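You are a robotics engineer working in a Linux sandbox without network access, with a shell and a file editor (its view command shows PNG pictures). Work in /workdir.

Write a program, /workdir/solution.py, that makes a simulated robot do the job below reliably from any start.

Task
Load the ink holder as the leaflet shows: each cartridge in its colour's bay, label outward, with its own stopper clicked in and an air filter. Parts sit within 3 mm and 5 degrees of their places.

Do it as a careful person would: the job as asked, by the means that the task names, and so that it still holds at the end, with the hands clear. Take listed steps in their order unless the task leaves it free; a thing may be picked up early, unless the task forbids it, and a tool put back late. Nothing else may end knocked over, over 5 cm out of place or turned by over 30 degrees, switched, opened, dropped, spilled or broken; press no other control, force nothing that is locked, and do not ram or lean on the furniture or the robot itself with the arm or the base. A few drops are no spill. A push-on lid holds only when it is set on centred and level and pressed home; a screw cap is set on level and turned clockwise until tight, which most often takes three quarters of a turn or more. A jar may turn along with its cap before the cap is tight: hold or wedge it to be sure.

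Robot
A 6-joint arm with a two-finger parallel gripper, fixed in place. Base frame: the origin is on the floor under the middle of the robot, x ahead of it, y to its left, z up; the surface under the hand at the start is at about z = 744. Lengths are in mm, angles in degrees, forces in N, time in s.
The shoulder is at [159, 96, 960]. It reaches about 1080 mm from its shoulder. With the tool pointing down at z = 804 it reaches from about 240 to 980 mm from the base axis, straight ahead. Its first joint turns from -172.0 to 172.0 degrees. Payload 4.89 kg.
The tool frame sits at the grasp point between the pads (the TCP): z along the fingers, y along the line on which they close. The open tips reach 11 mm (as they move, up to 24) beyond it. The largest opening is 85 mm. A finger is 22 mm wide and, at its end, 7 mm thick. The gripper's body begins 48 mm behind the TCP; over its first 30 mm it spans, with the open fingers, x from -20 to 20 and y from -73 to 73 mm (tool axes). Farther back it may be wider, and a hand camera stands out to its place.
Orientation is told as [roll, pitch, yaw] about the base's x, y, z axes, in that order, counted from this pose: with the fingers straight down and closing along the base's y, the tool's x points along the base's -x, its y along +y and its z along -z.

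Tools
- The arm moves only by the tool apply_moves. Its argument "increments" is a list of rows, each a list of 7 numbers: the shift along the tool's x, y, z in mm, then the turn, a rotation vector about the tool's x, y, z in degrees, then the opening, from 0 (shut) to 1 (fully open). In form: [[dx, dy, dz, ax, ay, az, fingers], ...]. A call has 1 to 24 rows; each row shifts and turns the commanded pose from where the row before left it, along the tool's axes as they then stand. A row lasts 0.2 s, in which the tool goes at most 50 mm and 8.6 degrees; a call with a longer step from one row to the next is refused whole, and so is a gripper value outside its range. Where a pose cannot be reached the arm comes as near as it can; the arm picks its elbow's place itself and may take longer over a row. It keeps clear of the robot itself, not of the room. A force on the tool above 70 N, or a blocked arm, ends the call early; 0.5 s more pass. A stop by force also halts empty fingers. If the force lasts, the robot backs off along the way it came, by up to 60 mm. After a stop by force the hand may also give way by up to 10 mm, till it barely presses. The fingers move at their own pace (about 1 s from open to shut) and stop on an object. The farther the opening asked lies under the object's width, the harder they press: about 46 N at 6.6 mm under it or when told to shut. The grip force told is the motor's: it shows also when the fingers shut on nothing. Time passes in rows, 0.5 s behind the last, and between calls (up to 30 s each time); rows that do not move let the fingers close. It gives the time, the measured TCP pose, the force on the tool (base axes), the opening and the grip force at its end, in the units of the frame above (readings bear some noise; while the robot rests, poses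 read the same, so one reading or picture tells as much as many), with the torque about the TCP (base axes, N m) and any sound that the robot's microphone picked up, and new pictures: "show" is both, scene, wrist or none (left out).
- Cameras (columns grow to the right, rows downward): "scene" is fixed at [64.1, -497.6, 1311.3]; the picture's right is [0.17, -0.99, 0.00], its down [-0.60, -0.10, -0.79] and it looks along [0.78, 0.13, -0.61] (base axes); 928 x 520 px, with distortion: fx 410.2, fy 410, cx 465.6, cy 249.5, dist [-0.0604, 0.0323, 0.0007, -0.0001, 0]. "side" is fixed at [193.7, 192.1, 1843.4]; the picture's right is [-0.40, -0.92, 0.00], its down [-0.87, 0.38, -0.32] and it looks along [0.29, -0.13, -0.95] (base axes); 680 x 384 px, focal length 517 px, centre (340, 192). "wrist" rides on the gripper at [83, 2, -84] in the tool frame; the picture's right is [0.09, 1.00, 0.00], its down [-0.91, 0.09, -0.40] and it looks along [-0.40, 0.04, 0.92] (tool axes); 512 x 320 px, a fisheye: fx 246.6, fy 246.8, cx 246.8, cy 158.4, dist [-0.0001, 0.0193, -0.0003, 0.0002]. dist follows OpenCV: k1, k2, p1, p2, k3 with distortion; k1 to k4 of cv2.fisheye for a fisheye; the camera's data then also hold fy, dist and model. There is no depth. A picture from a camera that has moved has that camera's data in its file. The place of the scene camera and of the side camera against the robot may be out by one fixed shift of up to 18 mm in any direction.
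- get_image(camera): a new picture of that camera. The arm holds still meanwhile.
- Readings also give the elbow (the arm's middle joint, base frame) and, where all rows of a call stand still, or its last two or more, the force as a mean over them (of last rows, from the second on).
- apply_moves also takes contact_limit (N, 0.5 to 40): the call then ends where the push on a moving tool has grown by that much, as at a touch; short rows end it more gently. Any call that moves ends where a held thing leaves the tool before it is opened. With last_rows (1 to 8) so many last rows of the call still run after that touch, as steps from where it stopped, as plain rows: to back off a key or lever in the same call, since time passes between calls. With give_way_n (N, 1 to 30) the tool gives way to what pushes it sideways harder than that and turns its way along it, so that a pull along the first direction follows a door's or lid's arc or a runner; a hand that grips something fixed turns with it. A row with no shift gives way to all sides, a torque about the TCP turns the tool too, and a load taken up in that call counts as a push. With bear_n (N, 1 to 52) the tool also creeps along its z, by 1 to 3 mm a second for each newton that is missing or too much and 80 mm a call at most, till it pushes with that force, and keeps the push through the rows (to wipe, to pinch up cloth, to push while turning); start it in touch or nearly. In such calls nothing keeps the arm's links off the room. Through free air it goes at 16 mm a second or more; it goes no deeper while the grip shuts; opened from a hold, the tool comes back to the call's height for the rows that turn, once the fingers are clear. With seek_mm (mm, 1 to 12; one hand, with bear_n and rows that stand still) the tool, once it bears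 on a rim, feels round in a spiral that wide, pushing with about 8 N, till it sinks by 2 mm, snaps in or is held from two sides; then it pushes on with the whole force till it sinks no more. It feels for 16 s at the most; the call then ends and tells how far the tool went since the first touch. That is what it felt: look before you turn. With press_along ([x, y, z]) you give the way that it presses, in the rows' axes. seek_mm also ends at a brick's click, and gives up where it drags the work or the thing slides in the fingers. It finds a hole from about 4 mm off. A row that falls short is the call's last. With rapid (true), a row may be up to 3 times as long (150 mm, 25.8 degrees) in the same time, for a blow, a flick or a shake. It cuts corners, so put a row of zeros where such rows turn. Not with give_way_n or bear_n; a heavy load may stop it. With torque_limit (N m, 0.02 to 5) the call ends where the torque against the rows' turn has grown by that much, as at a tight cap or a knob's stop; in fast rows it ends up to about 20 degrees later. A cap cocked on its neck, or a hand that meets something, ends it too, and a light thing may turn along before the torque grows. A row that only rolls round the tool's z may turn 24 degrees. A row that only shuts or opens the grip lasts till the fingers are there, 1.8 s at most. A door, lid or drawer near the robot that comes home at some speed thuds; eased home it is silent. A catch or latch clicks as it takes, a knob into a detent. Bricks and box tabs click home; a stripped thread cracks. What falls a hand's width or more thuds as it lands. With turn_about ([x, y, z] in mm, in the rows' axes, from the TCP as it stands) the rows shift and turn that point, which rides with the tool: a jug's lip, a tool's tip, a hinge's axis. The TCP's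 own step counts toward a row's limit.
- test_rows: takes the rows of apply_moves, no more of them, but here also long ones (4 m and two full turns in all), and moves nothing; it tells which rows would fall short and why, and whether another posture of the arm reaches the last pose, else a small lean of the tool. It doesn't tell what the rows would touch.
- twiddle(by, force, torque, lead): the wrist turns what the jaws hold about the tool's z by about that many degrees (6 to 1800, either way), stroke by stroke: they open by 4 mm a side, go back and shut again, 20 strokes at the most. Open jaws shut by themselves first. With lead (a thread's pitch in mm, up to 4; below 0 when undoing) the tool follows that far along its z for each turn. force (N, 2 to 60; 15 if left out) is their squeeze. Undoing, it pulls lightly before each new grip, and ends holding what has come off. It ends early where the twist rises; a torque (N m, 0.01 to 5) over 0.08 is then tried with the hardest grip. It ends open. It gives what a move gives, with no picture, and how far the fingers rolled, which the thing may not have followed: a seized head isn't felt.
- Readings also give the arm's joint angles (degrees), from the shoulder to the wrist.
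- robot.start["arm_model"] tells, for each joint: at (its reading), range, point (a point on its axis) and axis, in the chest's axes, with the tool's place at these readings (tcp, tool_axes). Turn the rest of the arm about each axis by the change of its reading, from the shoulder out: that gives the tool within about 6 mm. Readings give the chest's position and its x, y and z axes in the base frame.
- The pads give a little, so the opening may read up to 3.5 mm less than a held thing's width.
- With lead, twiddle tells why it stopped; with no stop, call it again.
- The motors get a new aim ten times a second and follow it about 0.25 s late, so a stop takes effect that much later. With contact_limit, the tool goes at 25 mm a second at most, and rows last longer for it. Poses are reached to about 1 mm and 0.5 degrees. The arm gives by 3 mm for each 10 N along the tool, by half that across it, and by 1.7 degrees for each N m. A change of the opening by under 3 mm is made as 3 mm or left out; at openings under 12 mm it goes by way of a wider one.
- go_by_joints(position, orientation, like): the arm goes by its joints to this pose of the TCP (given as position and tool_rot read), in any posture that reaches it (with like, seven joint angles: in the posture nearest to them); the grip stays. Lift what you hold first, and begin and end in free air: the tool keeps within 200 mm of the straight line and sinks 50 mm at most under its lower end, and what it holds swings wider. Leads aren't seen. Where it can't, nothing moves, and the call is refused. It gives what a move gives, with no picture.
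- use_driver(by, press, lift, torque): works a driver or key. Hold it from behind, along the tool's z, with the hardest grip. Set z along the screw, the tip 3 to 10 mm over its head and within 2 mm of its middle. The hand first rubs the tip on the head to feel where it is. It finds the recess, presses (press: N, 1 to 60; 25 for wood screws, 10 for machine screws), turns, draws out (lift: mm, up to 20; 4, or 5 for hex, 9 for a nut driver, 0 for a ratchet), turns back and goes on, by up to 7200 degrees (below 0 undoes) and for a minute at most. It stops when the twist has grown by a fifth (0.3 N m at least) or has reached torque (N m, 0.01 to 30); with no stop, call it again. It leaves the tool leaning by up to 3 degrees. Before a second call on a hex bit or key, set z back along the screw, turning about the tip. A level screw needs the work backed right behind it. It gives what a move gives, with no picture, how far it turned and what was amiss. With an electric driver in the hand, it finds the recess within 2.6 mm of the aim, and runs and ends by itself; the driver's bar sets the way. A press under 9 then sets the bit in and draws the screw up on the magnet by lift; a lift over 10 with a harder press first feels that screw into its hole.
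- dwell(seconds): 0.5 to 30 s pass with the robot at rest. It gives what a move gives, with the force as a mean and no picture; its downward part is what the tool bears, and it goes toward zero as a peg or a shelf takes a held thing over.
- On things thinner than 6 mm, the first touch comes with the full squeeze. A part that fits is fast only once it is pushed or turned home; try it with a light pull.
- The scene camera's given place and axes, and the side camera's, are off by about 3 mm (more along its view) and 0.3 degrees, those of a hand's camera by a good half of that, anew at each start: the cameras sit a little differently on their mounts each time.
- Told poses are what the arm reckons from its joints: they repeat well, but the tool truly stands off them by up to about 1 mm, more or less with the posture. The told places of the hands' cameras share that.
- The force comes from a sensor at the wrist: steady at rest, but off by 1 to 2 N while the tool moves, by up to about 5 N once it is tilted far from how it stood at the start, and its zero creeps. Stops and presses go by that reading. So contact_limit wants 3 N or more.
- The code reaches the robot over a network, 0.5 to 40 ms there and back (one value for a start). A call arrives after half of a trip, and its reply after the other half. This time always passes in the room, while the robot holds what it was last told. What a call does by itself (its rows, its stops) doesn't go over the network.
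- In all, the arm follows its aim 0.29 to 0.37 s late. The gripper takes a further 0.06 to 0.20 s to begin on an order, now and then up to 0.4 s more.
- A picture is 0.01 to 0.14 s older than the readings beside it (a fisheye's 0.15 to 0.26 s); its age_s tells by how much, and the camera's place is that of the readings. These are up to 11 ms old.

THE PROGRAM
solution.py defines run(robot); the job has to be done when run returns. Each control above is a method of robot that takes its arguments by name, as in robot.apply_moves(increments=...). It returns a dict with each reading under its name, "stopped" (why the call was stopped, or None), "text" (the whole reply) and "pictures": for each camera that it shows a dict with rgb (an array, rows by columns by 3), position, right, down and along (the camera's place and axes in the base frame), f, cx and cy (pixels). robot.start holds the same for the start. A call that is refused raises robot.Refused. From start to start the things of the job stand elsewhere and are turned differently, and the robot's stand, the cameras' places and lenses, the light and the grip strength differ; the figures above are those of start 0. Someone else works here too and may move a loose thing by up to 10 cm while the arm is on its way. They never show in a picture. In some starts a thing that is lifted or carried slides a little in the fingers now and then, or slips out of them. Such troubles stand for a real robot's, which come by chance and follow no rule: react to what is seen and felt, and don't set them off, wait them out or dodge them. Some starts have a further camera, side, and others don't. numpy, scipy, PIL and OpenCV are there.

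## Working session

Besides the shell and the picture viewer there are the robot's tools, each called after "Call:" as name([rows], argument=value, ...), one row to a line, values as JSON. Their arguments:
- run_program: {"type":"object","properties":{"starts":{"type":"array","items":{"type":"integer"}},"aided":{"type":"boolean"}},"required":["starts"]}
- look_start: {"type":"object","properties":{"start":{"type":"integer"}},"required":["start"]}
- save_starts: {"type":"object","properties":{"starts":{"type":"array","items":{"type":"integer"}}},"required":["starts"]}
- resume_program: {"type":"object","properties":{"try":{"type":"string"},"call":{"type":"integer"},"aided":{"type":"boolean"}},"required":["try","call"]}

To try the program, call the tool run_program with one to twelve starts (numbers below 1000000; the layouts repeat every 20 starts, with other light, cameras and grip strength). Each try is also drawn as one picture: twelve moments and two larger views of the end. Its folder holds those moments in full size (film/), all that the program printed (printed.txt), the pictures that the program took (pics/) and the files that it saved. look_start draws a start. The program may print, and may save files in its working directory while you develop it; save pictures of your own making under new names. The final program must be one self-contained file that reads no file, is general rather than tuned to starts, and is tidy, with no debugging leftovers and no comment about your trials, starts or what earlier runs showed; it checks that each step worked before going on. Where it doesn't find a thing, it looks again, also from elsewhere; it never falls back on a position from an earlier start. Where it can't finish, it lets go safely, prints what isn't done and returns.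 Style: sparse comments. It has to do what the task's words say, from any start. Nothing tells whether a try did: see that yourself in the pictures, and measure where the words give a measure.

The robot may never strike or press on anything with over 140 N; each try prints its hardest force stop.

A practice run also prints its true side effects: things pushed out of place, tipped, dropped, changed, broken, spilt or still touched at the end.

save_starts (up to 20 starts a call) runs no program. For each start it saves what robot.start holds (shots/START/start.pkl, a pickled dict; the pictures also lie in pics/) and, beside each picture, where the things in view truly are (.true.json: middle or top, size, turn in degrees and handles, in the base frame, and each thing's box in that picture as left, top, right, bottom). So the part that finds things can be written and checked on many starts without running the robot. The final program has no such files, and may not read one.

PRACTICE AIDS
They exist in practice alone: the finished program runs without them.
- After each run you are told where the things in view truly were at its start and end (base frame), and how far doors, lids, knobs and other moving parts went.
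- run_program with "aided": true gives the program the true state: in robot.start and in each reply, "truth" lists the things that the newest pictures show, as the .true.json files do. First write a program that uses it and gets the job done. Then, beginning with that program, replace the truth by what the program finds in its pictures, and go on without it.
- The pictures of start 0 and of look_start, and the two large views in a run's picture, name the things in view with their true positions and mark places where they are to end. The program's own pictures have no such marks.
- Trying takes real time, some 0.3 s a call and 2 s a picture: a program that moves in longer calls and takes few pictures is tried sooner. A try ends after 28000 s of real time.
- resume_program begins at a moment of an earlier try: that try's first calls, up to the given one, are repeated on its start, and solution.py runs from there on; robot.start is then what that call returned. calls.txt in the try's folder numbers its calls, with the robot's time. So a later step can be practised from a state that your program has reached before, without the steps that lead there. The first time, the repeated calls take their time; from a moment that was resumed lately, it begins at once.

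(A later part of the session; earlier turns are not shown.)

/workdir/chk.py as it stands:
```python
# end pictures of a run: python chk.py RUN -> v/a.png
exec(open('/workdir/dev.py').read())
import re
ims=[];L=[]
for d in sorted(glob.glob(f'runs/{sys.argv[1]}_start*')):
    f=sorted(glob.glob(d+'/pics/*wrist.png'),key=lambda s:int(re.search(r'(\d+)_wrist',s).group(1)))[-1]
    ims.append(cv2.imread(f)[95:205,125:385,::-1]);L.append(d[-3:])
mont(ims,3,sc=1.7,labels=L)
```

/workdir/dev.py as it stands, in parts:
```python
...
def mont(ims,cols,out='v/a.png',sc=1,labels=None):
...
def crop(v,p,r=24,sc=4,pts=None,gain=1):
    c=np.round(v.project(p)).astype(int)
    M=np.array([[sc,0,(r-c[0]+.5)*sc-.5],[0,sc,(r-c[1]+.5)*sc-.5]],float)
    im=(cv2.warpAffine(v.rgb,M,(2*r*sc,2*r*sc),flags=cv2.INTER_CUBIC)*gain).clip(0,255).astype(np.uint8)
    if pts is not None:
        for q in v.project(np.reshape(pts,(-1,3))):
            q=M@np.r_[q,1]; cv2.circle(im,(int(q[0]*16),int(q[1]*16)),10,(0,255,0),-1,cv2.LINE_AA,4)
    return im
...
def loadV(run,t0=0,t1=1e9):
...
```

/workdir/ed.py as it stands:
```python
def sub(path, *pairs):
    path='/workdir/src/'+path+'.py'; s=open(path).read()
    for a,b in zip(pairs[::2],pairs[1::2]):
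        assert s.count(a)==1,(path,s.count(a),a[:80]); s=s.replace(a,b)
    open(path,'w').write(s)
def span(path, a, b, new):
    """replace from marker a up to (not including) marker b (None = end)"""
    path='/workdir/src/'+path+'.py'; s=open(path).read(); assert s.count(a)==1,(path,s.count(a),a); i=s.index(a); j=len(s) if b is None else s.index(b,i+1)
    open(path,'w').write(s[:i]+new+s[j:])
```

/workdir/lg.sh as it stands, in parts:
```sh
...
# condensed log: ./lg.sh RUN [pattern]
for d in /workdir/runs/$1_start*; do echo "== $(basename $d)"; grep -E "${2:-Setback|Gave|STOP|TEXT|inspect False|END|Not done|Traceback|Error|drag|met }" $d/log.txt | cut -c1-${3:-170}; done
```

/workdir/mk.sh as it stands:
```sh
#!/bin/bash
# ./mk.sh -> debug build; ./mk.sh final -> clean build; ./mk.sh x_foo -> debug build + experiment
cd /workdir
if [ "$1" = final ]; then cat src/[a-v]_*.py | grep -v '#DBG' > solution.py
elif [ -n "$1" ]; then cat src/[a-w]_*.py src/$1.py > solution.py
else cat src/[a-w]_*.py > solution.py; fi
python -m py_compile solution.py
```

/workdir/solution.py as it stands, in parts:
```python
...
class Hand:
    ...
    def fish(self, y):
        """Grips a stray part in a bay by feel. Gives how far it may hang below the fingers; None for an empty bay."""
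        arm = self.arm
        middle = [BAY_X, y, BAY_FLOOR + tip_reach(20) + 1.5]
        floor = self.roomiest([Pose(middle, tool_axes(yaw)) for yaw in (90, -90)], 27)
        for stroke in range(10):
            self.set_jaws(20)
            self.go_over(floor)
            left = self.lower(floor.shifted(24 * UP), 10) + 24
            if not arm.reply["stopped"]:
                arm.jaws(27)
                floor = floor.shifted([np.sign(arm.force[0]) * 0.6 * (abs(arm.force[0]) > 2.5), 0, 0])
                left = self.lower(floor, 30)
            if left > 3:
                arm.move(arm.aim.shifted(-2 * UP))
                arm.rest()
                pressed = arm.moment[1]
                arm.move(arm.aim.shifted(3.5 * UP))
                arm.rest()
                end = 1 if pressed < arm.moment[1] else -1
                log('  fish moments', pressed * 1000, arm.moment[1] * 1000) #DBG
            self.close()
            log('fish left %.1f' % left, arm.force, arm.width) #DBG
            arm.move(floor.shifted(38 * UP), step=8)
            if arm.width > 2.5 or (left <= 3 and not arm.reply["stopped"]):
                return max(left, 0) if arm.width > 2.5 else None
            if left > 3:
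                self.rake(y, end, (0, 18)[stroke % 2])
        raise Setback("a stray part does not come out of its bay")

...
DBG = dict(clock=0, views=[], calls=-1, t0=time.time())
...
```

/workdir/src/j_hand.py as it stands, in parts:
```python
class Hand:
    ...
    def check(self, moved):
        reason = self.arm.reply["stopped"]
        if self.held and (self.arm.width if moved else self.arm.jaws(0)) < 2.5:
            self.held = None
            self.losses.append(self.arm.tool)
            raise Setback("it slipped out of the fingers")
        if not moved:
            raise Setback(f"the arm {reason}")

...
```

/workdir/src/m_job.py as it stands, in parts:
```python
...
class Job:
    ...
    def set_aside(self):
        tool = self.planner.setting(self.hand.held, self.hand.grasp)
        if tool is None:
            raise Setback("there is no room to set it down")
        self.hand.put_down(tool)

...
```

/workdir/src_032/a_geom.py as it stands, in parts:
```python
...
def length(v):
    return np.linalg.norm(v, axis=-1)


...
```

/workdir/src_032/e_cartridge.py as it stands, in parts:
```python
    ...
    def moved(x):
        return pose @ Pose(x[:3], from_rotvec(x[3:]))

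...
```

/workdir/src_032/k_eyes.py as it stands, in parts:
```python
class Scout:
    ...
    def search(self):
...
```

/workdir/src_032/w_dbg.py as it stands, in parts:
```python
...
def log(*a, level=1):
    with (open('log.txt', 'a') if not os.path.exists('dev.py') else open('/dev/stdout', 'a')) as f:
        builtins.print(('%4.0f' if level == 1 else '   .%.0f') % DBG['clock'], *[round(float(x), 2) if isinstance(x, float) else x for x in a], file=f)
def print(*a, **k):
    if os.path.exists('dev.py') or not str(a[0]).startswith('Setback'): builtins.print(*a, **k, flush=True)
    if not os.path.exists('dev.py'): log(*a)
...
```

Call:
run_program(starts=[473,493,513,480,481,485,486,487,490,495,496,497])

```text
start 473: the program ran to its end; ended at 2186 s after 1052 calls; force stops 0; side effects: none; picture: runs/034_start473/film.png
truly, at the start (base frame, mm): black ink cartridge middle [690.0, 393.0, 780.0], turned -31.0 degrees; air filter middle [689.0, 10.0, 748.0], turned 63.0 degrees; cyan ink cartridge middle [529.0, 278.0, 780.0], turned -11.0 degrees; air filter middle [766.0, 20.0, 760.0], turned -160.0 degrees; magenta ink cartridge middle [627.0, 286.0, 780.0], turned -88.0 degrees; air filter middle [606.0, -217.0, 748.0], turned 102.0 degrees; yellow ink cartridge middle [566.0, 158.0, 780.0], turned 38.0 degrees; air filter middle [607.0, -125.0, 748.0], turned 4.0 degrees; orange ink cartridge middle [803.0, 441.0, 780.0], turned -175.0 degrees; air filter middle [655.0, -207.0, 748.0], turned -179.0 degrees; grey ink cartridge middle [818.0, 280.0, 780.0], turned 19.0 degrees; air filter middle [655.0, 48.0, 748.0], turned -1.0 degrees; black stopper middle [904.0, -88.0, 740.0], turned 81.0 degrees; cyan stopper middle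 [673.0, 99.0, 740.0], turned 144.0 degrees; magenta stopper middle [596.0, 24.0, 740.0], turned 123.0 degrees; yellow stopper middle [680.0, -69.0, 740.0], turned -113.0 degrees
truly, at the end (base frame, mm): black ink cartridge middle [744.0, 201.0, 792.0], turned -86.0 degrees; air filter middle [758.0, 202.0, 842.0], turned 64.0 degrees; cyan ink cartridge middle [747.0, 154.0, 792.0], turned -86.0 degrees; air filter middle [765.0, 108.0, 842.0], turned 3.0 degrees; magenta ink cartridge middle [750.0, 107.0, 792.0], turned -86.0 degrees; air filter middle [774.0, -33.0, 842.0], turned 102.0 degrees; yellow ink cartridge middle [754.0, 60.0, 792.0], turned -86.0 degrees; air filter middle [768.0, 62.0, 842.0], turned 4.0 degrees; orange ink cartridge middle [757.0, 13.0, 792.0], turned -86.0 degrees; air filter middle [771.0, 14.0, 842.0], turned -179.0 degrees; grey ink cartridge middle [760.0, -33.0, 792.0], turned -86.0 degrees; air filter middle [762.0, 155.0, 842.0], turned 0.0 degrees; black stopper middle [729.0, 200.0, 841.0], turned 65.0 degrees; cyan stopper middle [733.0, 153.0, 841.0], turned -170.0 degrees; magenta stopper middle [736.0, 106.0, 841.0], turned 148.0 degrees; yellow stopper middle [739.0, 60.0, 841.0], turned 149.0 degrees
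The holder is loaded.

start 493: the program ran to its end; ended at 2003 s after 950 calls; force stops 0; side effects: none; picture: runs/034_start493/film.png
truly, at the start (base frame, mm): black ink cartridge middle [690.0, 394.0, 780.0], turned -31.0 degrees; air filter middle [689.0, 10.0, 748.0], turned 63.0 degrees; cyan ink cartridge middle [529.0, 279.0, 780.0], turned -11.0 degrees; air filter middle [766.0, 20.0, 760.0], turned -160.0 degrees; magenta ink cartridge middle [626.0, 286.0, 780.0], turned -88.0 degrees; air filter middle [606.0, -217.0, 748.0], turned 102.0 degrees; yellow ink cartridge middle [566.0, 158.0, 780.0], turned 38.0 degrees; air filter middle [607.0, -125.0, 748.0], turned 4.0 degrees; orange ink cartridge middle [803.0, 441.0, 780.0], turned -175.0 degrees; air filter middle [655.0, -207.0, 748.0], turned -179.0 degrees; grey ink cartridge middle [818.0, 280.0, 780.0], turned 19.0 degrees; air filter middle [655.0, 48.0, 748.0], turned -1.0 degrees; black stopper middle [904.0, -88.0, 740.0], turned 81.0 degrees; cyan stopper middle [673.0, 100.0, 740.0], turned 144.0 degrees; magenta stopper middle [596.0, 24.0, 740.0], turned 123.0 degrees; yellow stopper middle [680.0, -69.0, 740.0], turned -113.0 degrees
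truly, at the end (base frame, mm): black ink cartridge middle [744.0, 202.0, 792.0], turned -86.0 degrees; air filter middle [762.0, 156.0, 842.0], turned 65.0 degrees; cyan ink cartridge middle [747.0, 155.0, 792.0], turned -86.0 degrees; air filter middle [765.0, 109.0, 842.0], turned 66.0 degrees; magenta ink cartridge middle [750.0, 108.0, 792.0], turned -86.0 degrees; air filter middle [774.0, -33.0, 842.0], turned 102.0 degrees; yellow ink cartridge middle [753.0, 61.0, 792.0], turned -86.0 degrees; air filter middle [768.0, 62.0, 842.0], turned 4.0 degrees; orange ink cartridge middle [756.0, 14.0, 792.0], turned -86.0 degrees; air filter middle [771.0, 15.0, 842.0], turned -180.0 degrees; grey ink cartridge middle [760.0, -33.0, 792.0], turned -86.0 degrees; air filter middle [759.0, 203.0, 842.0], turned -1.0 degrees; black stopper middle [730.0, 201.0, 841.0], turned -156.0 degrees; cyan stopper middle [732.0, 154.0, 841.0], turned -164.0 degrees; magenta stopper middle [736.0, 107.0, 841.0], turned 149.0 degrees; yellow stopper middle [739.0, 60.0, 841.0], turned 147.0 degrees
The holder is loaded.

start 513: the program ran to its end; ended at 1691 s after 824 calls; force stops 0; side effects: none; picture: runs/034_start513/film.png
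truly, at the start (base frame, mm): black ink cartridge middle [690.0, 393.0, 780.0], turned -31.0 degrees; air filter middle [689.0, 10.0, 748.0], turned 63.0 degrees; cyan ink cartridge middle [529.0, 278.0, 780.0], turned -11.0 degrees; air filter middle [766.0, 20.0, 760.0], turned -160.0 degrees; magenta ink cartridge middle [627.0, 286.0, 780.0], turned -88.0 degrees; air filter middle [606.0, -217.0, 748.0], turned 102.0 degrees; yellow ink cartridge middle [566.0, 158.0, 780.0], turned 38.0 degrees; air filter middle [607.0, -125.0, 748.0], turned 4.0 degrees; orange ink cartridge middle [803.0, 441.0, 780.0], turned -175.0 degrees; air filter middle [655.0, -207.0, 748.0], turned -179.0 degrees; grey ink cartridge middle [818.0, 280.0, 780.0], turned 19.0 degrees; air filter middle [655.0, 48.0, 748.0], turned -1.0 degrees; black stopper middle [904.0, -88.0, 740.0], turned 81.0 degrees; cyan stopper middle [673.0, 99.0, 740.0], turned 144.0 degrees; magenta stopper middle [596.0, 24.0, 740.0], turned 123.0 degrees; yellow stopper middle [680.0, -69.0, 740.0], turned -113.0 degrees
truly, at the end (base frame, mm): black ink cartridge middle [744.0, 202.0, 792.0], turned -86.0 degrees; air filter middle [758.0, 203.0, 842.0], turned 64.0 degrees; cyan ink cartridge middle [747.0, 155.0, 792.0], turned -86.0 degrees; air filter middle [765.0, 108.0, 842.0], turned -40.0 degrees; magenta ink cartridge middle [750.0, 107.0, 792.0], turned -86.0 degrees; air filter middle [775.0, -33.0, 842.0], turned 102.0 degrees; yellow ink cartridge middle [753.0, 60.0, 792.0], turned -86.0 degrees; air filter middle [768.0, 61.0, 842.0], turned 4.0 degrees; orange ink cartridge middle [756.0, 13.0, 792.0], turned -86.0 degrees; air filter middle [771.0, 14.0, 842.0], turned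 -179.0 degrees; grey ink cartridge middle [760.0, -33.0, 792.0], turned -86.0 degrees; air filter middle [762.0, 156.0, 842.0], turned 0.0 degrees; black stopper middle [729.0, 201.0, 841.0], turned -152.0 degrees; cyan stopper middle [733.0, 154.0, 841.0], turned 149.0 degrees; magenta stopper middle [735.0, 106.0, 841.0], turned 147.0 degrees; yellow stopper middle [739.0, 59.0, 841.0], turned 149.0 degrees
The holder is loaded.

start 480: the program ran to its end; ended at 1916 s after 931 calls; force stops 0; side effects: none; picture: runs/034_start480/film.png
truly, at the start (base frame, mm): black ink cartridge middle [398.0, -54.0, 792.0], turned -179.0 degrees; air filter middle [590.0, -17.0, 772.0], turned -105.0 degrees; cyan ink cartridge middle [553.0, 124.0, 792.0], turned 72.0 degrees; air filter middle [367.0, -329.0, 760.0], turned -72.0 degrees; magenta ink cartridge middle [605.0, 357.0, 792.0], turned 160.0 degrees; air filter middle [345.0, -273.0, 760.0], turned -126.0 degrees; yellow ink cartridge middle [704.0, 160.0, 792.0], turned -150.0 degrees; air filter middle [643.0, -577.0, 760.0], turned 111.0 degrees; orange ink cartridge middle [502.0, 260.0, 792.0], turned -115.0 degrees; air filter middle [432.0, -208.0, 760.0], turned -125.0 degrees; grey ink cartridge middle [568.0, 283.0, 792.0], turned -11.0 degrees; air filter middle [721.0, -159.0, 754.0], turned 129.0 degrees; black stopper middle [456.0, -105.0, 752.0], turned 102.0 degrees; cyan stopper middle [418.0, -383.0, 752.0], turned -139.0 degrees; magenta stopper middle [686.0, -232.0, 752.0], turned 10.0 degrees; yellow stopper middle [487.0, -23.0, 752.0], turned -61.0 degrees
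truly, at the end (base frame, mm): black ink cartridge middle [576.0, 25.0, 804.0], turned -94.0 degrees; air filter middle [587.0, -22.0, 854.0], turned 128.0 degrees; cyan ink cartridge middle [572.0, -21.0, 804.0], turned -94.0 degrees; air filter middle [579.0, -163.0, 854.0], turned -72.0 degrees; magenta ink cartridge middle [570.0, -69.0, 804.0], turned -94.0 degrees; air filter middle [581.0, -116.0, 854.0], turned -125.0 degrees; yellow ink cartridge middle [567.0, -115.0, 804.0], turned -93.0 degrees; air filter middle [576.0, -211.0, 854.0], turned 112.0 degrees; orange ink cartridge middle [564.0, -162.0, 804.0], turned -94.0 degrees; air filter middle [590.0, 24.0, 854.0], turned -125.0 degrees; grey ink cartridge middle [561.0, -209.0, 804.0], turned -94.0 degrees; air filter middle [584.0, -70.0, 854.0], turned 166.0 degrees; black stopper middle [561.0, 26.0, 853.0], turned 116.0 degrees; cyan stopper middle [558.0, -21.0, 853.0], turned 144.0 degrees; magenta stopper middle [555.0, -68.0, 853.0], turned -147.0 degrees; yellow stopper middle [552.0, -115.0, 853.0], turned -177.0 degrees
The holder is loaded.

start 481: the program ran to its end; ended at 2347 s after 1138 calls; force stops 0; side effects: none; picture: runs/034_start481/film.png
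truly, at the start (base frame, mm): black ink cartridge middle [604.0, 126.0, 788.0], turned -15.0 degrees; air filter middle [620.0, -154.0, 756.0], turned 85.0 degrees; cyan ink cartridge middle [845.0, 437.0, 788.0], turned -178.0 degrees; air filter middle [894.0, 27.0, 756.0], turned -71.0 degrees; magenta ink cartridge middle [746.0, 459.0, 788.0], turned 65.0 degrees; air filter middle [885.0, 236.0, 756.0], turned 40.0 degrees; yellow ink cartridge middle [556.0, 354.0, 788.0], turned 68.0 degrees; air filter middle [542.0, 97.0, 756.0], turned 26.0 degrees; orange ink cartridge middle [592.0, 223.0, 788.0], turned -12.0 degrees; air filter middle [896.0, -166.0, 756.0], turned -4.0 degrees; grey ink cartridge middle [731.0, 571.0, 788.0], turned 34.0 degrees; air filter middle [811.0, 178.0, 756.0], turned -85.0 degrees; black stopper middle [767.0, -186.0, 748.0], turned -129.0 degrees; cyan stopper middle [743.0, 60.0, 760.0], turned 13.0 degrees; magenta stopper middle [661.0, -245.0, 748.0], turned -135.0 degrees; yellow stopper middle [807.0, -14.0, 748.0], turned 67.0 degrees
truly, at the end (base frame, mm): black ink cartridge middle [727.0, 299.0, 800.0], turned -84.0 degrees; air filter middle [761.0, 112.0, 850.0], turned 85.0 degrees; cyan ink cartridge middle [731.0, 252.0, 800.0], turned -84.0 degrees; air filter middle [756.0, 160.0, 850.0], turned -71.0 degrees; magenta ink cartridge middle [737.0, 205.0, 800.0], turned -84.0 degrees; air filter middle [745.0, 253.0, 850.0], turned 40.0 degrees; yellow ink cartridge middle [742.0, 159.0, 800.0], turned -84.0 degrees; air filter middle [751.0, 206.0, 850.0], turned 27.0 degrees; orange ink cartridge middle [747.0, 111.0, 800.0], turned -84.0 degrees; air filter middle [766.0, 66.0, 850.0], turned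 -25.0 degrees; grey ink cartridge middle [751.0, 64.0, 800.0], turned -84.0 degrees; air filter middle [742.0, 300.0, 850.0], turned 110.0 degrees; black stopper middle [713.0, 297.0, 850.0], turned -119.0 degrees; cyan stopper middle [717.0, 250.0, 850.0], turned 33.0 degrees; magenta stopper middle [723.0, 204.0, 850.0], turned -139.0 degrees; yellow stopper middle [727.0, 157.0, 850.0], turned 162.0 degrees
The holder is loaded.

start 485: the program ran to its end; ended at 1788 s after 825 calls; force stops 0; side effects: none; picture: runs/034_start485/film.png
truly, at the start (base frame, mm): black ink cartridge middle [797.0, 171.0, 787.0], turned 127.0 degrees; air filter middle [823.0, -224.0, 755.0], turned 83.0 degrees; cyan ink cartridge middle [510.0, -52.0, 787.0], turned -16.0 degrees; air filter middle [757.0, -147.0, 755.0], turned 110.0 degrees; magenta ink cartridge middle [786.0, 265.0, 787.0], turned -72.0 degrees; air filter middle [714.0, -156.0, 755.0], turned -104.0 degrees; yellow ink cartridge middle [531.0, 171.0, 787.0], turned 105.0 degrees; air filter middle [817.0, -162.0, 755.0], turned -114.0 degrees; orange ink cartridge middle [559.0, 351.0, 787.0], turned 176.0 degrees; air filter middle [517.0, -233.0, 755.0], turned 19.0 degrees; grey ink cartridge middle [816.0, 66.0, 787.0], turned 153.0 degrees; air filter middle [689.0, -426.0, 755.0], turned -82.0 degrees; black stopper middle [648.0, -377.0, 747.0], turned -112.0 degrees; cyan stopper middle [519.0, -350.0, 747.0], turned -56.0 degrees; magenta stopper middle [591.0, -12.0, 747.0], turned -140.0 degrees; yellow stopper middle [713.0, 27.0, 747.0], turned -10.0 degrees
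truly, at the end (base frame, mm): black ink cartridge middle [661.0, 133.0, 799.0], turned -88.0 degrees; air filter middle [681.0, -7.0, 849.0], turned 83.0 degrees; cyan ink cartridge middle [664.0, 87.0, 799.0], turned -88.0 degrees; air filter middle [678.0, 87.0, 849.0], turned 110.0 degrees; magenta ink cartridge middle [665.0, 39.0, 799.0], turned -88.0 degrees; air filter middle [675.0, 133.0, 849.0], turned -74.0 degrees; yellow ink cartridge middle [667.0, -8.0, 799.0], turned -88.0 degrees; air filter middle [679.0, 39.0, 849.0], turned -114.0 degrees; orange ink cartridge middle [668.0, -55.0, 799.0], turned -88.0 degrees; air filter middle [683.0, -54.0, 849.0], turned 18.0 degrees; grey ink cartridge middle [669.0, -102.0, 799.0], turned -88.0 degrees; air filter middle [684.0, -102.0, 849.0], turned 13.0 degrees; black stopper middle [647.0, 132.0, 849.0], turned -143.0 degrees; cyan stopper middle [649.0, 86.0, 849.0], turned -177.0 degrees; magenta stopper middle [651.0, 38.0, 849.0], turned 153.0 degrees; yellow stopper middle [652.0, -8.0, 849.0], turned -96.0 degrees
The holder is loaded.

start 486: the program ran to its end; ended at 1999 s after 927 calls; force stops 0; side effects: none; picture: runs/034_start486/film.png
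truly, at the start (base frame, mm): black ink cartridge middle [433.0, 446.0, 787.0], turned 77.0 degrees; air filter middle [770.0, -93.0, 755.0], turned 5.0 degrees; cyan ink cartridge middle [679.0, 403.0, 787.0], turned 124.0 degrees; air filter middle [733.0, 78.0, 749.0], turned -68.0 degrees; magenta ink cartridge middle [735.0, 353.0, 787.0], turned -152.0 degrees; air filter middle [705.0, -28.0, 755.0], turned -21.0 degrees; yellow ink cartridge middle [748.0, 242.0, 787.0], turned -11.0 degrees; air filter middle [490.0, -10.0, 755.0], turned -94.0 degrees; orange ink cartridge middle [503.0, 238.0, 787.0], turned -131.0 degrees; air filter middle [798.0, -196.0, 755.0], turned -32.0 degrees; grey ink cartridge middle [583.0, 590.0, 787.0], turned -24.0 degrees; air filter middle [495.0, 80.0, 755.0], turned 52.0 degrees; black stopper middle [511.0, 154.0, 747.0], turned -74.0 degrees; cyan stopper middle [715.0, -232.0, 747.0], turned -41.0 degrees; magenta stopper middle [725.0, -270.0, 747.0], turned -87.0 degrees; yellow stopper middle [559.0, 121.0, 747.0], turned -87.0 degrees
truly, at the end (base frame, mm): black ink cartridge middle [606.0, 239.0, 799.0], turned -84.0 degrees; air filter middle [642.0, 54.0, 849.0], turned 5.0 degrees; cyan ink cartridge middle [612.0, 192.0, 799.0], turned -83.0 degrees; air filter middle [626.0, 194.0, 850.0], turned -91.0 degrees; magenta ink cartridge middle [617.0, 146.0, 799.0], turned -83.0 degrees; air filter middle [621.0, 240.0, 850.0], turned -21.0 degrees; yellow ink cartridge middle [622.0, 99.0, 799.0], turned -83.0 degrees; air filter middle [636.0, 101.0, 850.0], turned -93.0 degrees; orange ink cartridge middle [627.0, 53.0, 799.0], turned -83.0 degrees; air filter middle [647.0, 7.0, 849.0], turned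 -32.0 degrees; grey ink cartridge middle [633.0, 6.0, 799.0], turned -83.0 degrees; air filter middle [631.0, 147.0, 850.0], turned 52.0 degrees; black stopper middle [592.0, 237.0, 849.0], turned -124.0 degrees; cyan stopper middle [597.0, 191.0, 849.0], turned -173.0 degrees; magenta stopper middle [602.0, 144.0, 849.0], turned 154.0 degrees; yellow stopper middle [607.0, 97.0, 849.0], turned 129.0 degrees
The holder is loaded.

start 487: the program ran to its end; ended at 1934 s after 883 calls; force stops 0; side effects: none; picture: runs/034_start487/film.png
truly, at the start (base frame, mm): black ink cartridge middle [858.0, 12.0, 789.0], turned -154.0 degrees; air filter middle [536.0, -280.0, 757.0], turned 163.0 degrees; cyan ink cartridge middle [665.0, 257.0, 789.0], turned -83.0 degrees; air filter middle [832.0, -172.0, 757.0], turned -155.0 degrees; magenta ink cartridge middle [601.0, 358.0, 789.0], turned -108.0 degrees; air filter middle [533.0, -394.0, 757.0], turned 87.0 degrees; yellow ink cartridge middle [486.0, 174.0, 789.0], turned 16.0 degrees; air filter middle [682.0, -237.0, 757.0], turned 116.0 degrees; orange ink cartridge middle [790.0, 239.0, 789.0], turned -49.0 degrees; air filter middle [599.0, -186.0, 757.0], turned -88.0 degrees; grey ink cartridge middle [801.0, 359.0, 789.0], turned 59.0 degrees; air filter middle [801.0, -36.0, 751.0], turned 107.0 degrees; black stopper middle [590.0, -384.0, 749.0], turned 10.0 degrees; magenta stopper middle [798.0, -389.0, 749.0], turned 122.0 degrees; yellow stopper middle [858.0, -63.0, 749.0], turned 85.0 degrees; orange stopper middle [776.0, -155.0, 749.0], turned -43.0 degrees
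truly, at the end (base frame, mm): black ink cartridge middle [683.0, 106.0, 801.0], turned -87.0 degrees; air filter middle [710.0, -81.0, 852.0], turned 164.0 degrees; cyan ink cartridge middle [686.0, 60.0, 801.0], turned -87.0 degrees; air filter middle [707.0, -34.0, 852.0], turned -154.0 degrees; magenta ink cartridge middle [689.0, 12.0, 801.0], turned -87.0 degrees; air filter middle [712.0, -128.0, 852.0], turned 87.0 degrees; yellow ink cartridge middle [692.0, -35.0, 801.0], turned -86.0 degrees; air filter middle [698.0, 106.0, 852.0], turned 176.0 degrees; orange ink cartridge middle [695.0, -81.0, 801.0], turned -87.0 degrees; air filter middle [704.0, 13.0, 852.0], turned -88.0 degrees; grey ink cartridge middle [697.0, -129.0, 801.0], turned -86.0 degrees; air filter middle [701.0, 61.0, 852.0], turned -99.0 degrees; black stopper middle [669.0, 105.0, 851.0], turned -177.0 degrees; cyan stopper middle [671.0, 59.0, 851.0], turned 13.0 degrees; magenta stopper middle [675.0, 11.0, 851.0], turned 173.0 degrees; yellow stopper middle [677.0, -36.0, 851.0], turned -154.0 degrees
The holder is loaded.

start 490: the program ran to its end; ended at 2182 s after 1042 calls; force stops 0; side effects: none; picture: runs/034_start490/film.png
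truly, at the start (base frame, mm): black ink cartridge middle [460.0, 434.0, 783.0], turned 48.0 degrees; air filter middle [814.0, 134.0, 751.0], turned 38.0 degrees; cyan ink cartridge middle [743.0, 310.0, 783.0], turned -126.0 degrees; air filter middle [445.0, 25.0, 751.0], turned -10.0 degrees; magenta ink cartridge middle [681.0, 420.0, 783.0], turned -34.0 degrees; air filter middle [503.0, -13.0, 751.0], turned -55.0 degrees; yellow ink cartridge middle [607.0, 453.0, 783.0], turned 26.0 degrees; air filter middle [780.0, -18.0, 751.0], turned 59.0 degrees; orange ink cartridge middle [512.0, 324.0, 783.0], turned 116.0 degrees; air filter middle [568.0, -68.0, 751.0], turned -136.0 degrees; grey ink cartridge middle [582.0, 376.0, 783.0], turned -17.0 degrees; air filter middle [751.0, -323.0, 751.0], turned 0.0 degrees; black stopper middle [535.0, -268.0, 743.0], turned -25.0 degrees; cyan stopper middle [592.0, 120.0, 743.0], turned -105.0 degrees; magenta stopper middle [556.0, 7.0, 743.0], turned -20.0 degrees; yellow stopper middle [607.0, -265.0, 743.0], turned 104.0 degrees
truly, at the end (base frame, mm): black ink cartridge middle [645.0, 223.0, 795.0], turned -85.0 degrees; air filter middle [662.0, 177.0, 845.0], turned 39.0 degrees; cyan ink cartridge middle [648.0, 176.0, 795.0], turned -85.0 degrees; air filter middle [672.0, 83.0, 845.0], turned -10.0 degrees; magenta ink cartridge middle [653.0, 129.0, 795.0], turned -85.0 degrees; air filter middle [667.0, 130.0, 845.0], turned -53.0 degrees; yellow ink cartridge middle [657.0, 82.0, 795.0], turned -85.0 degrees; air filter middle [659.0, 224.0, 845.0], turned 44.0 degrees; orange ink cartridge middle [661.0, 35.0, 795.0], turned -85.0 degrees; air filter middle [675.0, 36.0, 845.0], turned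 -132.0 degrees; grey ink cartridge middle [664.0, -12.0, 795.0], turned -85.0 degrees; air filter middle [679.0, -11.0, 845.0], turned 0.0 degrees; black stopper middle [630.0, 222.0, 845.0], turned -175.0 degrees; cyan stopper middle [633.0, 174.0, 845.0], turned -124.0 degrees; magenta stopper middle [638.0, 128.0, 845.0], turned 24.0 degrees; yellow stopper middle [642.0, 81.0, 845.0], turned -20.0 degrees
The holder is loaded.

start 495: the program ran to its end; ended at 1797 s after 872 calls; force stops 0; side effects: none; picture: runs/034_start495/film.png
truly, at the start (base frame, mm): black ink cartridge middle [605.0, 293.0, 778.0], turned 51.0 degrees; air filter middle [790.0, -54.0, 740.0], turned -37.0 degrees; cyan ink cartridge middle [856.0, 185.0, 778.0], turned -28.0 degrees; air filter middle [573.0, -140.0, 746.0], turned -82.0 degrees; magenta ink cartridge middle [520.0, -29.0, 778.0], turned -158.0 degrees; air filter middle [638.0, -204.0, 746.0], turned -121.0 degrees; yellow ink cartridge middle [608.0, 161.0, 778.0], turned -110.0 degrees; air filter middle [803.0, -215.0, 746.0], turned -165.0 degrees; orange ink cartridge middle [600.0, -62.0, 778.0], turned 9.0 degrees; air filter middle [632.0, -145.0, 746.0], turned 150.0 degrees; grey ink cartridge middle [839.0, 297.0, 778.0], turned 30.0 degrees; air filter middle [556.0, -237.0, 746.0], turned -1.0 degrees; cyan stopper middle [669.0, 45.0, 738.0], turned -152.0 degrees; magenta stopper middle [818.0, -413.0, 738.0], turned 166.0 degrees; yellow stopper middle [687.0, -237.0, 738.0], turned -89.0 degrees; orange stopper middle [528.0, -385.0, 738.0], turned 31.0 degrees
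truly, at the end (base frame, mm): black ink cartridge middle [734.0, 77.0, 790.0], turned -95.0 degrees; air filter middle [745.0, 29.0, 840.0], turned 133.0 degrees; cyan ink cartridge middle [731.0, 30.0, 790.0], turned -95.0 degrees; air filter middle [742.0, -18.0, 840.0], turned -82.0 degrees; magenta ink cartridge middle [727.0, -17.0, 790.0], turned -95.0 degrees; air filter middle [734.0, -112.0, 840.0], turned -121.0 degrees; yellow ink cartridge middle [723.0, -63.0, 790.0], turned -95.0 degrees; air filter middle [738.0, -64.0, 840.0], turned -165.0 degrees; orange ink cartridge middle [720.0, -111.0, 790.0], turned -95.0 degrees; air filter middle [749.0, 76.0, 840.0], turned 150.0 degrees; grey ink cartridge middle [715.0, -158.0, 790.0], turned -95.0 degrees; air filter middle [730.0, -159.0, 840.0], turned -2.0 degrees; black stopper middle [720.0, 78.0, 839.0], turned 75.0 degrees; cyan stopper middle [717.0, 31.0, 839.0], turned 139.0 degrees; magenta stopper middle [713.0, -15.0, 839.0], turned 138.0 degrees; yellow stopper middle [709.0, -62.0, 839.0], turned 143.0 degrees
The holder is loaded.

start 496: the program ran to its end; ended at 2211 s after 1083 calls; force stops 0; side effects: none; picture: runs/034_start496/film.png
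truly, at the start (base frame, mm): black ink cartridge middle [485.0, 318.0, 781.0], turned -58.0 degrees; air filter middle [623.0, -459.0, 749.0], turned 121.0 degrees; cyan ink cartridge middle [667.0, 384.0, 781.0], turned -180.0 degrees; air filter middle [414.0, -354.0, 743.0], turned -79.0 degrees; magenta ink cartridge middle [474.0, 114.0, 781.0], turned -146.0 degrees; air filter middle [705.0, -205.0, 749.0], turned 178.0 degrees; yellow ink cartridge middle [654.0, 205.0, 781.0], turned 175.0 degrees; air filter middle [382.0, -397.0, 749.0], turned 153.0 degrees; orange ink cartridge middle [461.0, 246.0, 781.0], turned 91.0 degrees; air filter middle [458.0, -52.0, 749.0], turned 116.0 degrees; grey ink cartridge middle [760.0, 132.0, 781.0], turned 179.0 degrees; air filter middle [713.0, -383.0, 749.0], turned -70.0 degrees; black stopper middle [470.0, -1.0, 741.0], turned -42.0 degrees; cyan stopper middle [537.0, -127.0, 741.0], turned 74.0 degrees; magenta stopper middle [721.0, -300.0, 741.0], turned -5.0 degrees; yellow stopper middle [437.0, -96.0, 741.0], turned -71.0 degrees
truly, at the end (base frame, mm): black ink cartridge middle [627.0, 97.0, 793.0], turned -91.0 degrees; air filter middle [638.0, -92.0, 843.0], turned 120.0 degrees; cyan ink cartridge middle [626.0, 50.0, 793.0], turned -91.0 degrees; air filter middle [639.0, -45.0, 843.0], turned -173.0 degrees; magenta ink cartridge middle [624.0, 3.0, 793.0], turned -91.0 degrees; air filter middle [641.0, 49.0, 843.0], turned 171.0 degrees; yellow ink cartridge middle [624.0, -44.0, 793.0], turned -91.0 degrees; air filter middle [636.0, -139.0, 843.0], turned 152.0 degrees; orange ink cartridge middle [623.0, -91.0, 793.0], turned -92.0 degrees; air filter middle [642.0, 97.0, 843.0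], turned 115.0 degrees; grey ink cartridge middle [621.0, -139.0, 793.0], turned -91.0 degrees; air filter middle [639.0, 3.0, 843.0], turned -69.0 degrees; black stopper middle [613.0, 98.0, 843.0], turned 173.0 degrees; cyan stopper middle [612.0, 50.0, 843.0], turned 128.0 degrees; magenta stopper middle [610.0, 4.0, 843.0], turned 137.0 degrees; yellow stopper middle [610.0, -44.0, 843.0], turned -179.0 degrees
The holder is loaded.

start 497: the program ran to its end; ended at 1727 s after 802 calls; force stops 0; side effects: none; picture: runs/034_start497/film.png
truly, at the start (base frame, mm): black ink cartridge middle [628.0, 390.0, 782.0], turned -143.0 degrees; air filter middle [388.0, -204.0, 750.0], turned -164.0 degrees; cyan ink cartridge middle [689.0, 187.0, 782.0], turned -116.0 degrees; air filter middle [656.0, 110.0, 750.0], turned -140.0 degrees; magenta ink cartridge middle [361.0, 273.0, 782.0], turned 176.0 degrees; air filter middle [568.0, -366.0, 750.0], turned 22.0 degrees; yellow ink cartridge middle [425.0, 208.0, 782.0], turned 5.0 degrees; air filter middle [389.0, -306.0, 750.0], turned -32.0 degrees; orange ink cartridge middle [568.0, 275.0, 782.0], turned -19.0 degrees; air filter middle [695.0, -277.0, 750.0], turned 23.0 degrees; grey ink cartridge middle [590.0, 544.0, 782.0], turned -101.0 degrees; air filter middle [522.0, -375.0, 750.0], turned -92.0 degrees; black stopper middle [731.0, -24.0, 742.0], turned -33.0 degrees; cyan stopper middle [720.0, -162.0, 742.0], turned 120.0 degrees; magenta stopper middle [410.0, -123.0, 742.0], turned 25.0 degrees; yellow stopper middle [431.0, 22.0, 742.0], turned 161.0 degrees
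truly, at the end (base frame, mm): black ink cartridge middle [581.0, 173.0, 794.0], turned -92.0 degrees; air filter middle [594.0, 126.0, 844.0], turned 130.0 degrees; cyan ink cartridge middle [579.0, 126.0, 794.0], turned -92.0 degrees; air filter middle [595.0, 172.0, 844.0], turned 55.0 degrees; magenta ink cartridge middle [577.0, 79.0, 794.0], turned -92.0 degrees; air filter middle [588.0, -16.0, 844.0], turned 22.0 degrees; yellow ink cartridge middle [575.0, 32.0, 794.0], turned -92.0 degrees; air filter middle [589.0, 31.0, 844.0], turned -32.0 degrees; orange ink cartridge middle [574.0, -15.0, 794.0], turned -92.0 degrees; air filter middle [591.0, 78.0, 844.0], turned 23.0 degrees; grey ink cartridge middle [572.0, -62.0, 794.0], turned -92.0 degrees; air filter middle [586.0, -62.0, 844.0], turned -92.0 degrees; black stopper middle [566.0, 173.0, 844.0], turned -125.0 degrees; cyan stopper middle [565.0, 127.0, 844.0], turned 143.0 degrees; magenta stopper middle [563.0, 80.0, 844.0], turned 155.0 degrees; yellow stopper middle [560.0, 33.0, 844.0], turned 144.0 degrees
The holder is loaded.
```

```bash
cd /workdir && export OMP_NUM_THREADS=1 && rm -rf src_034 && cp -r src src_034; python chk.py 034; cat > moved.py <<'E'
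# things that changed place between two searches without having been taken: python moved.py RUN
import sys,glob,ast,re,numpy as np
for d in sorted(glob.glob(f'runs/{sys.argv[1]}_start*')):
    out=[];prev=None;taken=[];last=None
    for l in open(d+'/log.txt'):
        t=l.split()[0] if l.split() else ''
        m=re.search(r'inspect True \w+ \w+ \[\s*(\S+)\s+(\S+)',l)
        if m: last=np.array([float(m[1]),float(m[2])])
        if ' take ' in l and ' w 0.' not in l or ' drag ' in l: taken.append(last)
        if 'Setback' in l: out.append(t+':'+{'it slipped':'SLIP','there is':'room','it has':'slid'}.get(' '.join(l.split()[2:4]),' '.join(l.split()[4:7])))
        if ' search [' in l:
            cur=ast.literal_eval(l.split('search ')[1])
            for a in prev or []:
                p=np.array(a[2:4])
                if abs(p[0])<45 and abs(p[1])<145: continue
                if not any(np.hypot(*(p-q))<15 for q in taken) and not any(np.hypot(*(p-b[2:4]))<12 for b in cur): out.append(f'{t}:MOVED{a[:4]}'.replace(' ',''))
            prev,taken=cur,[]
    print(d[-3:],' '.join(out))
E
python moved.py 034; python moved.py 031
```

```text
473 164:room 807:SLIP 1215:SLIP 1723:MOVED('s','black',-154,-431)
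480 194:room 642:MOVED('s','yellow',-77,61)
481 194:room 776:part does not 1180:did not reach 1700:MOVED('f',None,127,-363)
485 142:room 349:slid 1095:SLIP
486 354:SLIP 849:SLIP 934:MOVED('c','cyan',20,218)
487 222:met something.
490 224:SLIP 683:SLIP 1103:SLIP 1304:SLIP 1997:SLIP
493 210:room 794:SLIP 1465:SLIP
495 
496 280:room 684:MOVED('f',None,-227,-382) 1234:SLIP 2061:slid
497 802:MOVED('f',None,-172,-267)
513 160:room
411 403:met something. 474:room 1522:MOVED('f',None,79,-167)
440 162:room 194:met something. 1091:SLIP
443 
446 
448 1429:met something. 1451:met something. 1473:met something. 1495:met something. 1577:MOVED('s','orange',-124,-130)
449 317:did not close 1717:MOVED('s','magenta',137,-142)
450 649:SLIP 1613:slid
451 330:room
452 251:room 484:cannot get there.
455 242:met something. 842:SLIP 977:SLIP
456 294:room 939:did not close 1275:MOVED('f',None,104,-360)
459 
```

View /workdir/v/a.png

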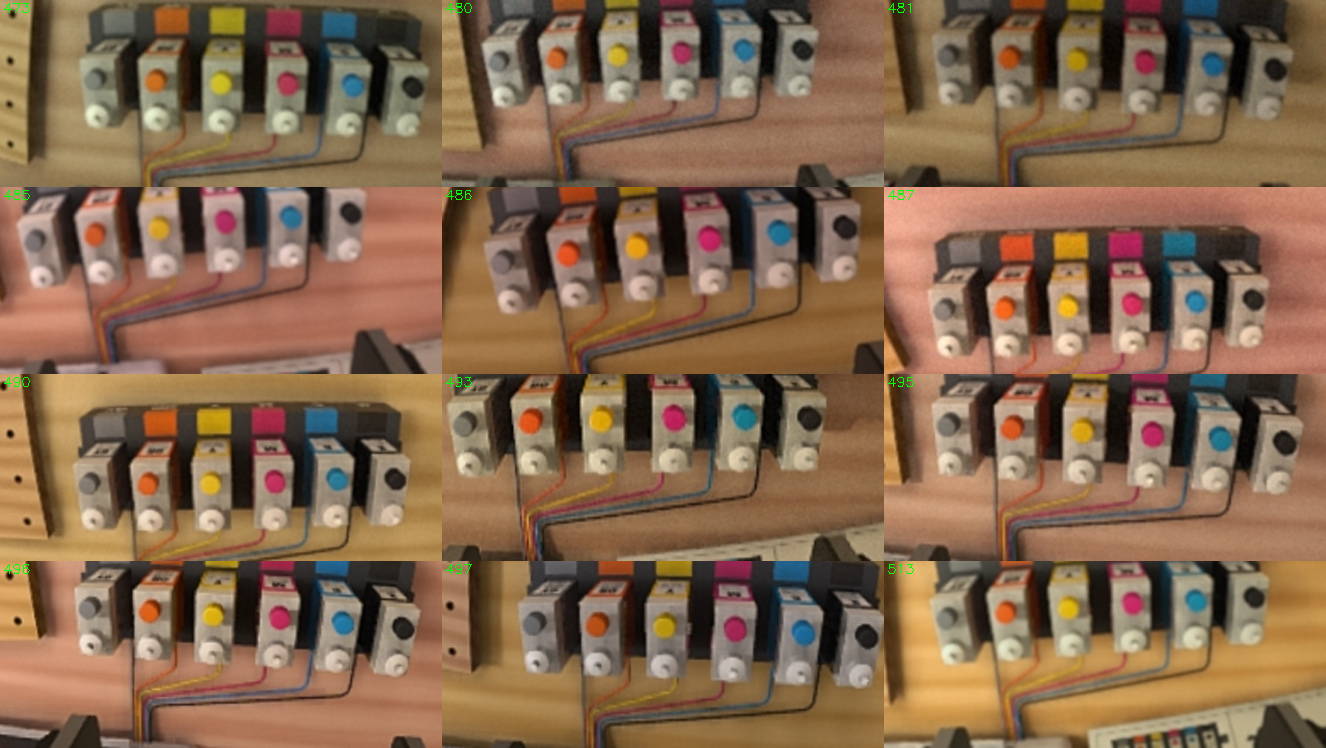

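```bash
cd /workdir && export OMP_NUM_THREADS=1 && grep -E "fish|rake|room|inspect True stopper cyan" runs/034_start481/log.txt | cut -c1-90 | paste -sd'|' | sed 's/  */ /g' | fold -w 230; cat > q.py <<'E'
from dev import *
p=np.array([6,-117.5,20.])
V=[v for v in loadV('034_start481',170,1200) if length((v.pose.p-p)[:2])<75 and abs(v.pose.p[1]-p[1])<60]
V=V[:3]+V[-3:]
mont([crop(v,p,r=58,sc=2,gain=2.5) for v in V],6,labels=[v.clock for v in V])
E
python q.py
```

```text
 194 inspect True stopper cyan [ 1. -120.4 19.5] tilt 90 head 6 [-7. -9. -4.]| 194 Setback: there is no room to grip a stopper.| 329 fish moments -87.44 -87.44| 333 fish left 8.2 [-0.8 0.5 2.7] 11.3| 356 rake -1 0 left 0.6 [9.3 0.
2 0.7] [-0.3 0.7 -0.9]| 379 fish moments -151.26 -19.89| 384 fish left 17.8 [-0.4 0.2 0.2] 0.0| 400 rake 1 18 left 17.2 [-8.8 0.3 16.5] [0.3 1.3 2.5]| 417 fish moments -110.66 -84.96| 422 fish left 17.7 [-0.6 0.8 0.1] 0.0| 440 rak
e 1 0 left 0.7 [-9.4 -0.7 1. ] [ 0.2 0.8 -0.4]| 458 fish moments 9.73 40.61| 462 fish left 12.7 [ 0.1 1.3 -0.3] 0.0| 480 rake 1 18 left -0.2 [-7.7 -0.1 -0.3] [-0.1 1.1 0.1]| 498 fish moments -28.8 -98.43| 503 fish left 12.8 [-0.7 
-0.2 -0.2] 0.0| 525 rake -1 0 left 12.4 [ 9.4 -0.1 10.8] [-1.9 0.8 2.5]| 548 fish moments 18.86 -20.93| 553 fish left 12.8 [-0.4 -0.1 0.1] 0.0| 575 rake -1 18 left 11.6 [ 8.4 -0.1 10.2] [-1.6 -0.4 1.8]| 598 fish moments -67.14 -11
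1.07| 602 fish left 12.5 [-1. 0.6 0.6] 0.0| 624 rake -1 0 left 12.2 [ 9. 0.2 11.5] [-1.8 0.2 1.6]| 648 fish moments 22.59 -36.05| 652 fish left 12.6 [-0.5 -0.4 -0.1] 0.0| 675 rake -1 18 left 8.0 [7.7 0.2 7. ] [-2. 0. 2.8]| 697 fis
h moments 51.8 -63.82| 702 fish left 12.3 [-0.6 -0.6 -0.6] 0.0| 724 rake -1 0 left 6.0 [ 9.2 -0.3 6.3] [-2.9 -0.7 3.4]| 748 fish moments -51.8 -135.1| 752 fish left 11.4 [-0.9 0.4 -0.2] 0.0| 775 rake -1 18 left 6.6 [ 8.6 -0.1 5.8]
 [-1.2 -0.8 1.8]|1127 fish left 0.6 [-1. 0.8 -0.5] 20.0|1156 inspect True stopper cyan [-146.8 4.3 7.5] tilt 90 head 90 [ -4. -12. -5.]|1178 fish left -0.8 [-0.5 0.8 -0.5] 0.0|2009 inspect True stopper cyan [-147.2 3.9 7.5] tilt 9
0 head 91 [ -3. -10. -5.]
```

View /workdir/v/a.png

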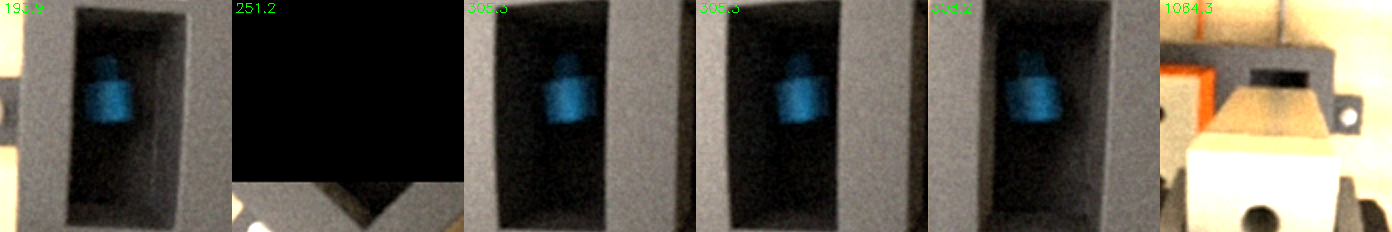

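```bash
cd /workdir && python - <<'E'
from ed import *
sub('j_hand','for stroke in range(10):','for stroke in range(16):')
E
./mk.sh final && python lint.py && cp solution.py final_035.py && rm -rf src_035 && cp -r src src_035; grep -c "DBG\|dbg_\|truth\|open(" solution.py; md5sum solution.py; awk 'length>121' solution.py | wc -l
```

```text
unused global []
0
b903a2281c65f0b758173448cc9cadaa  solution.py
0
```

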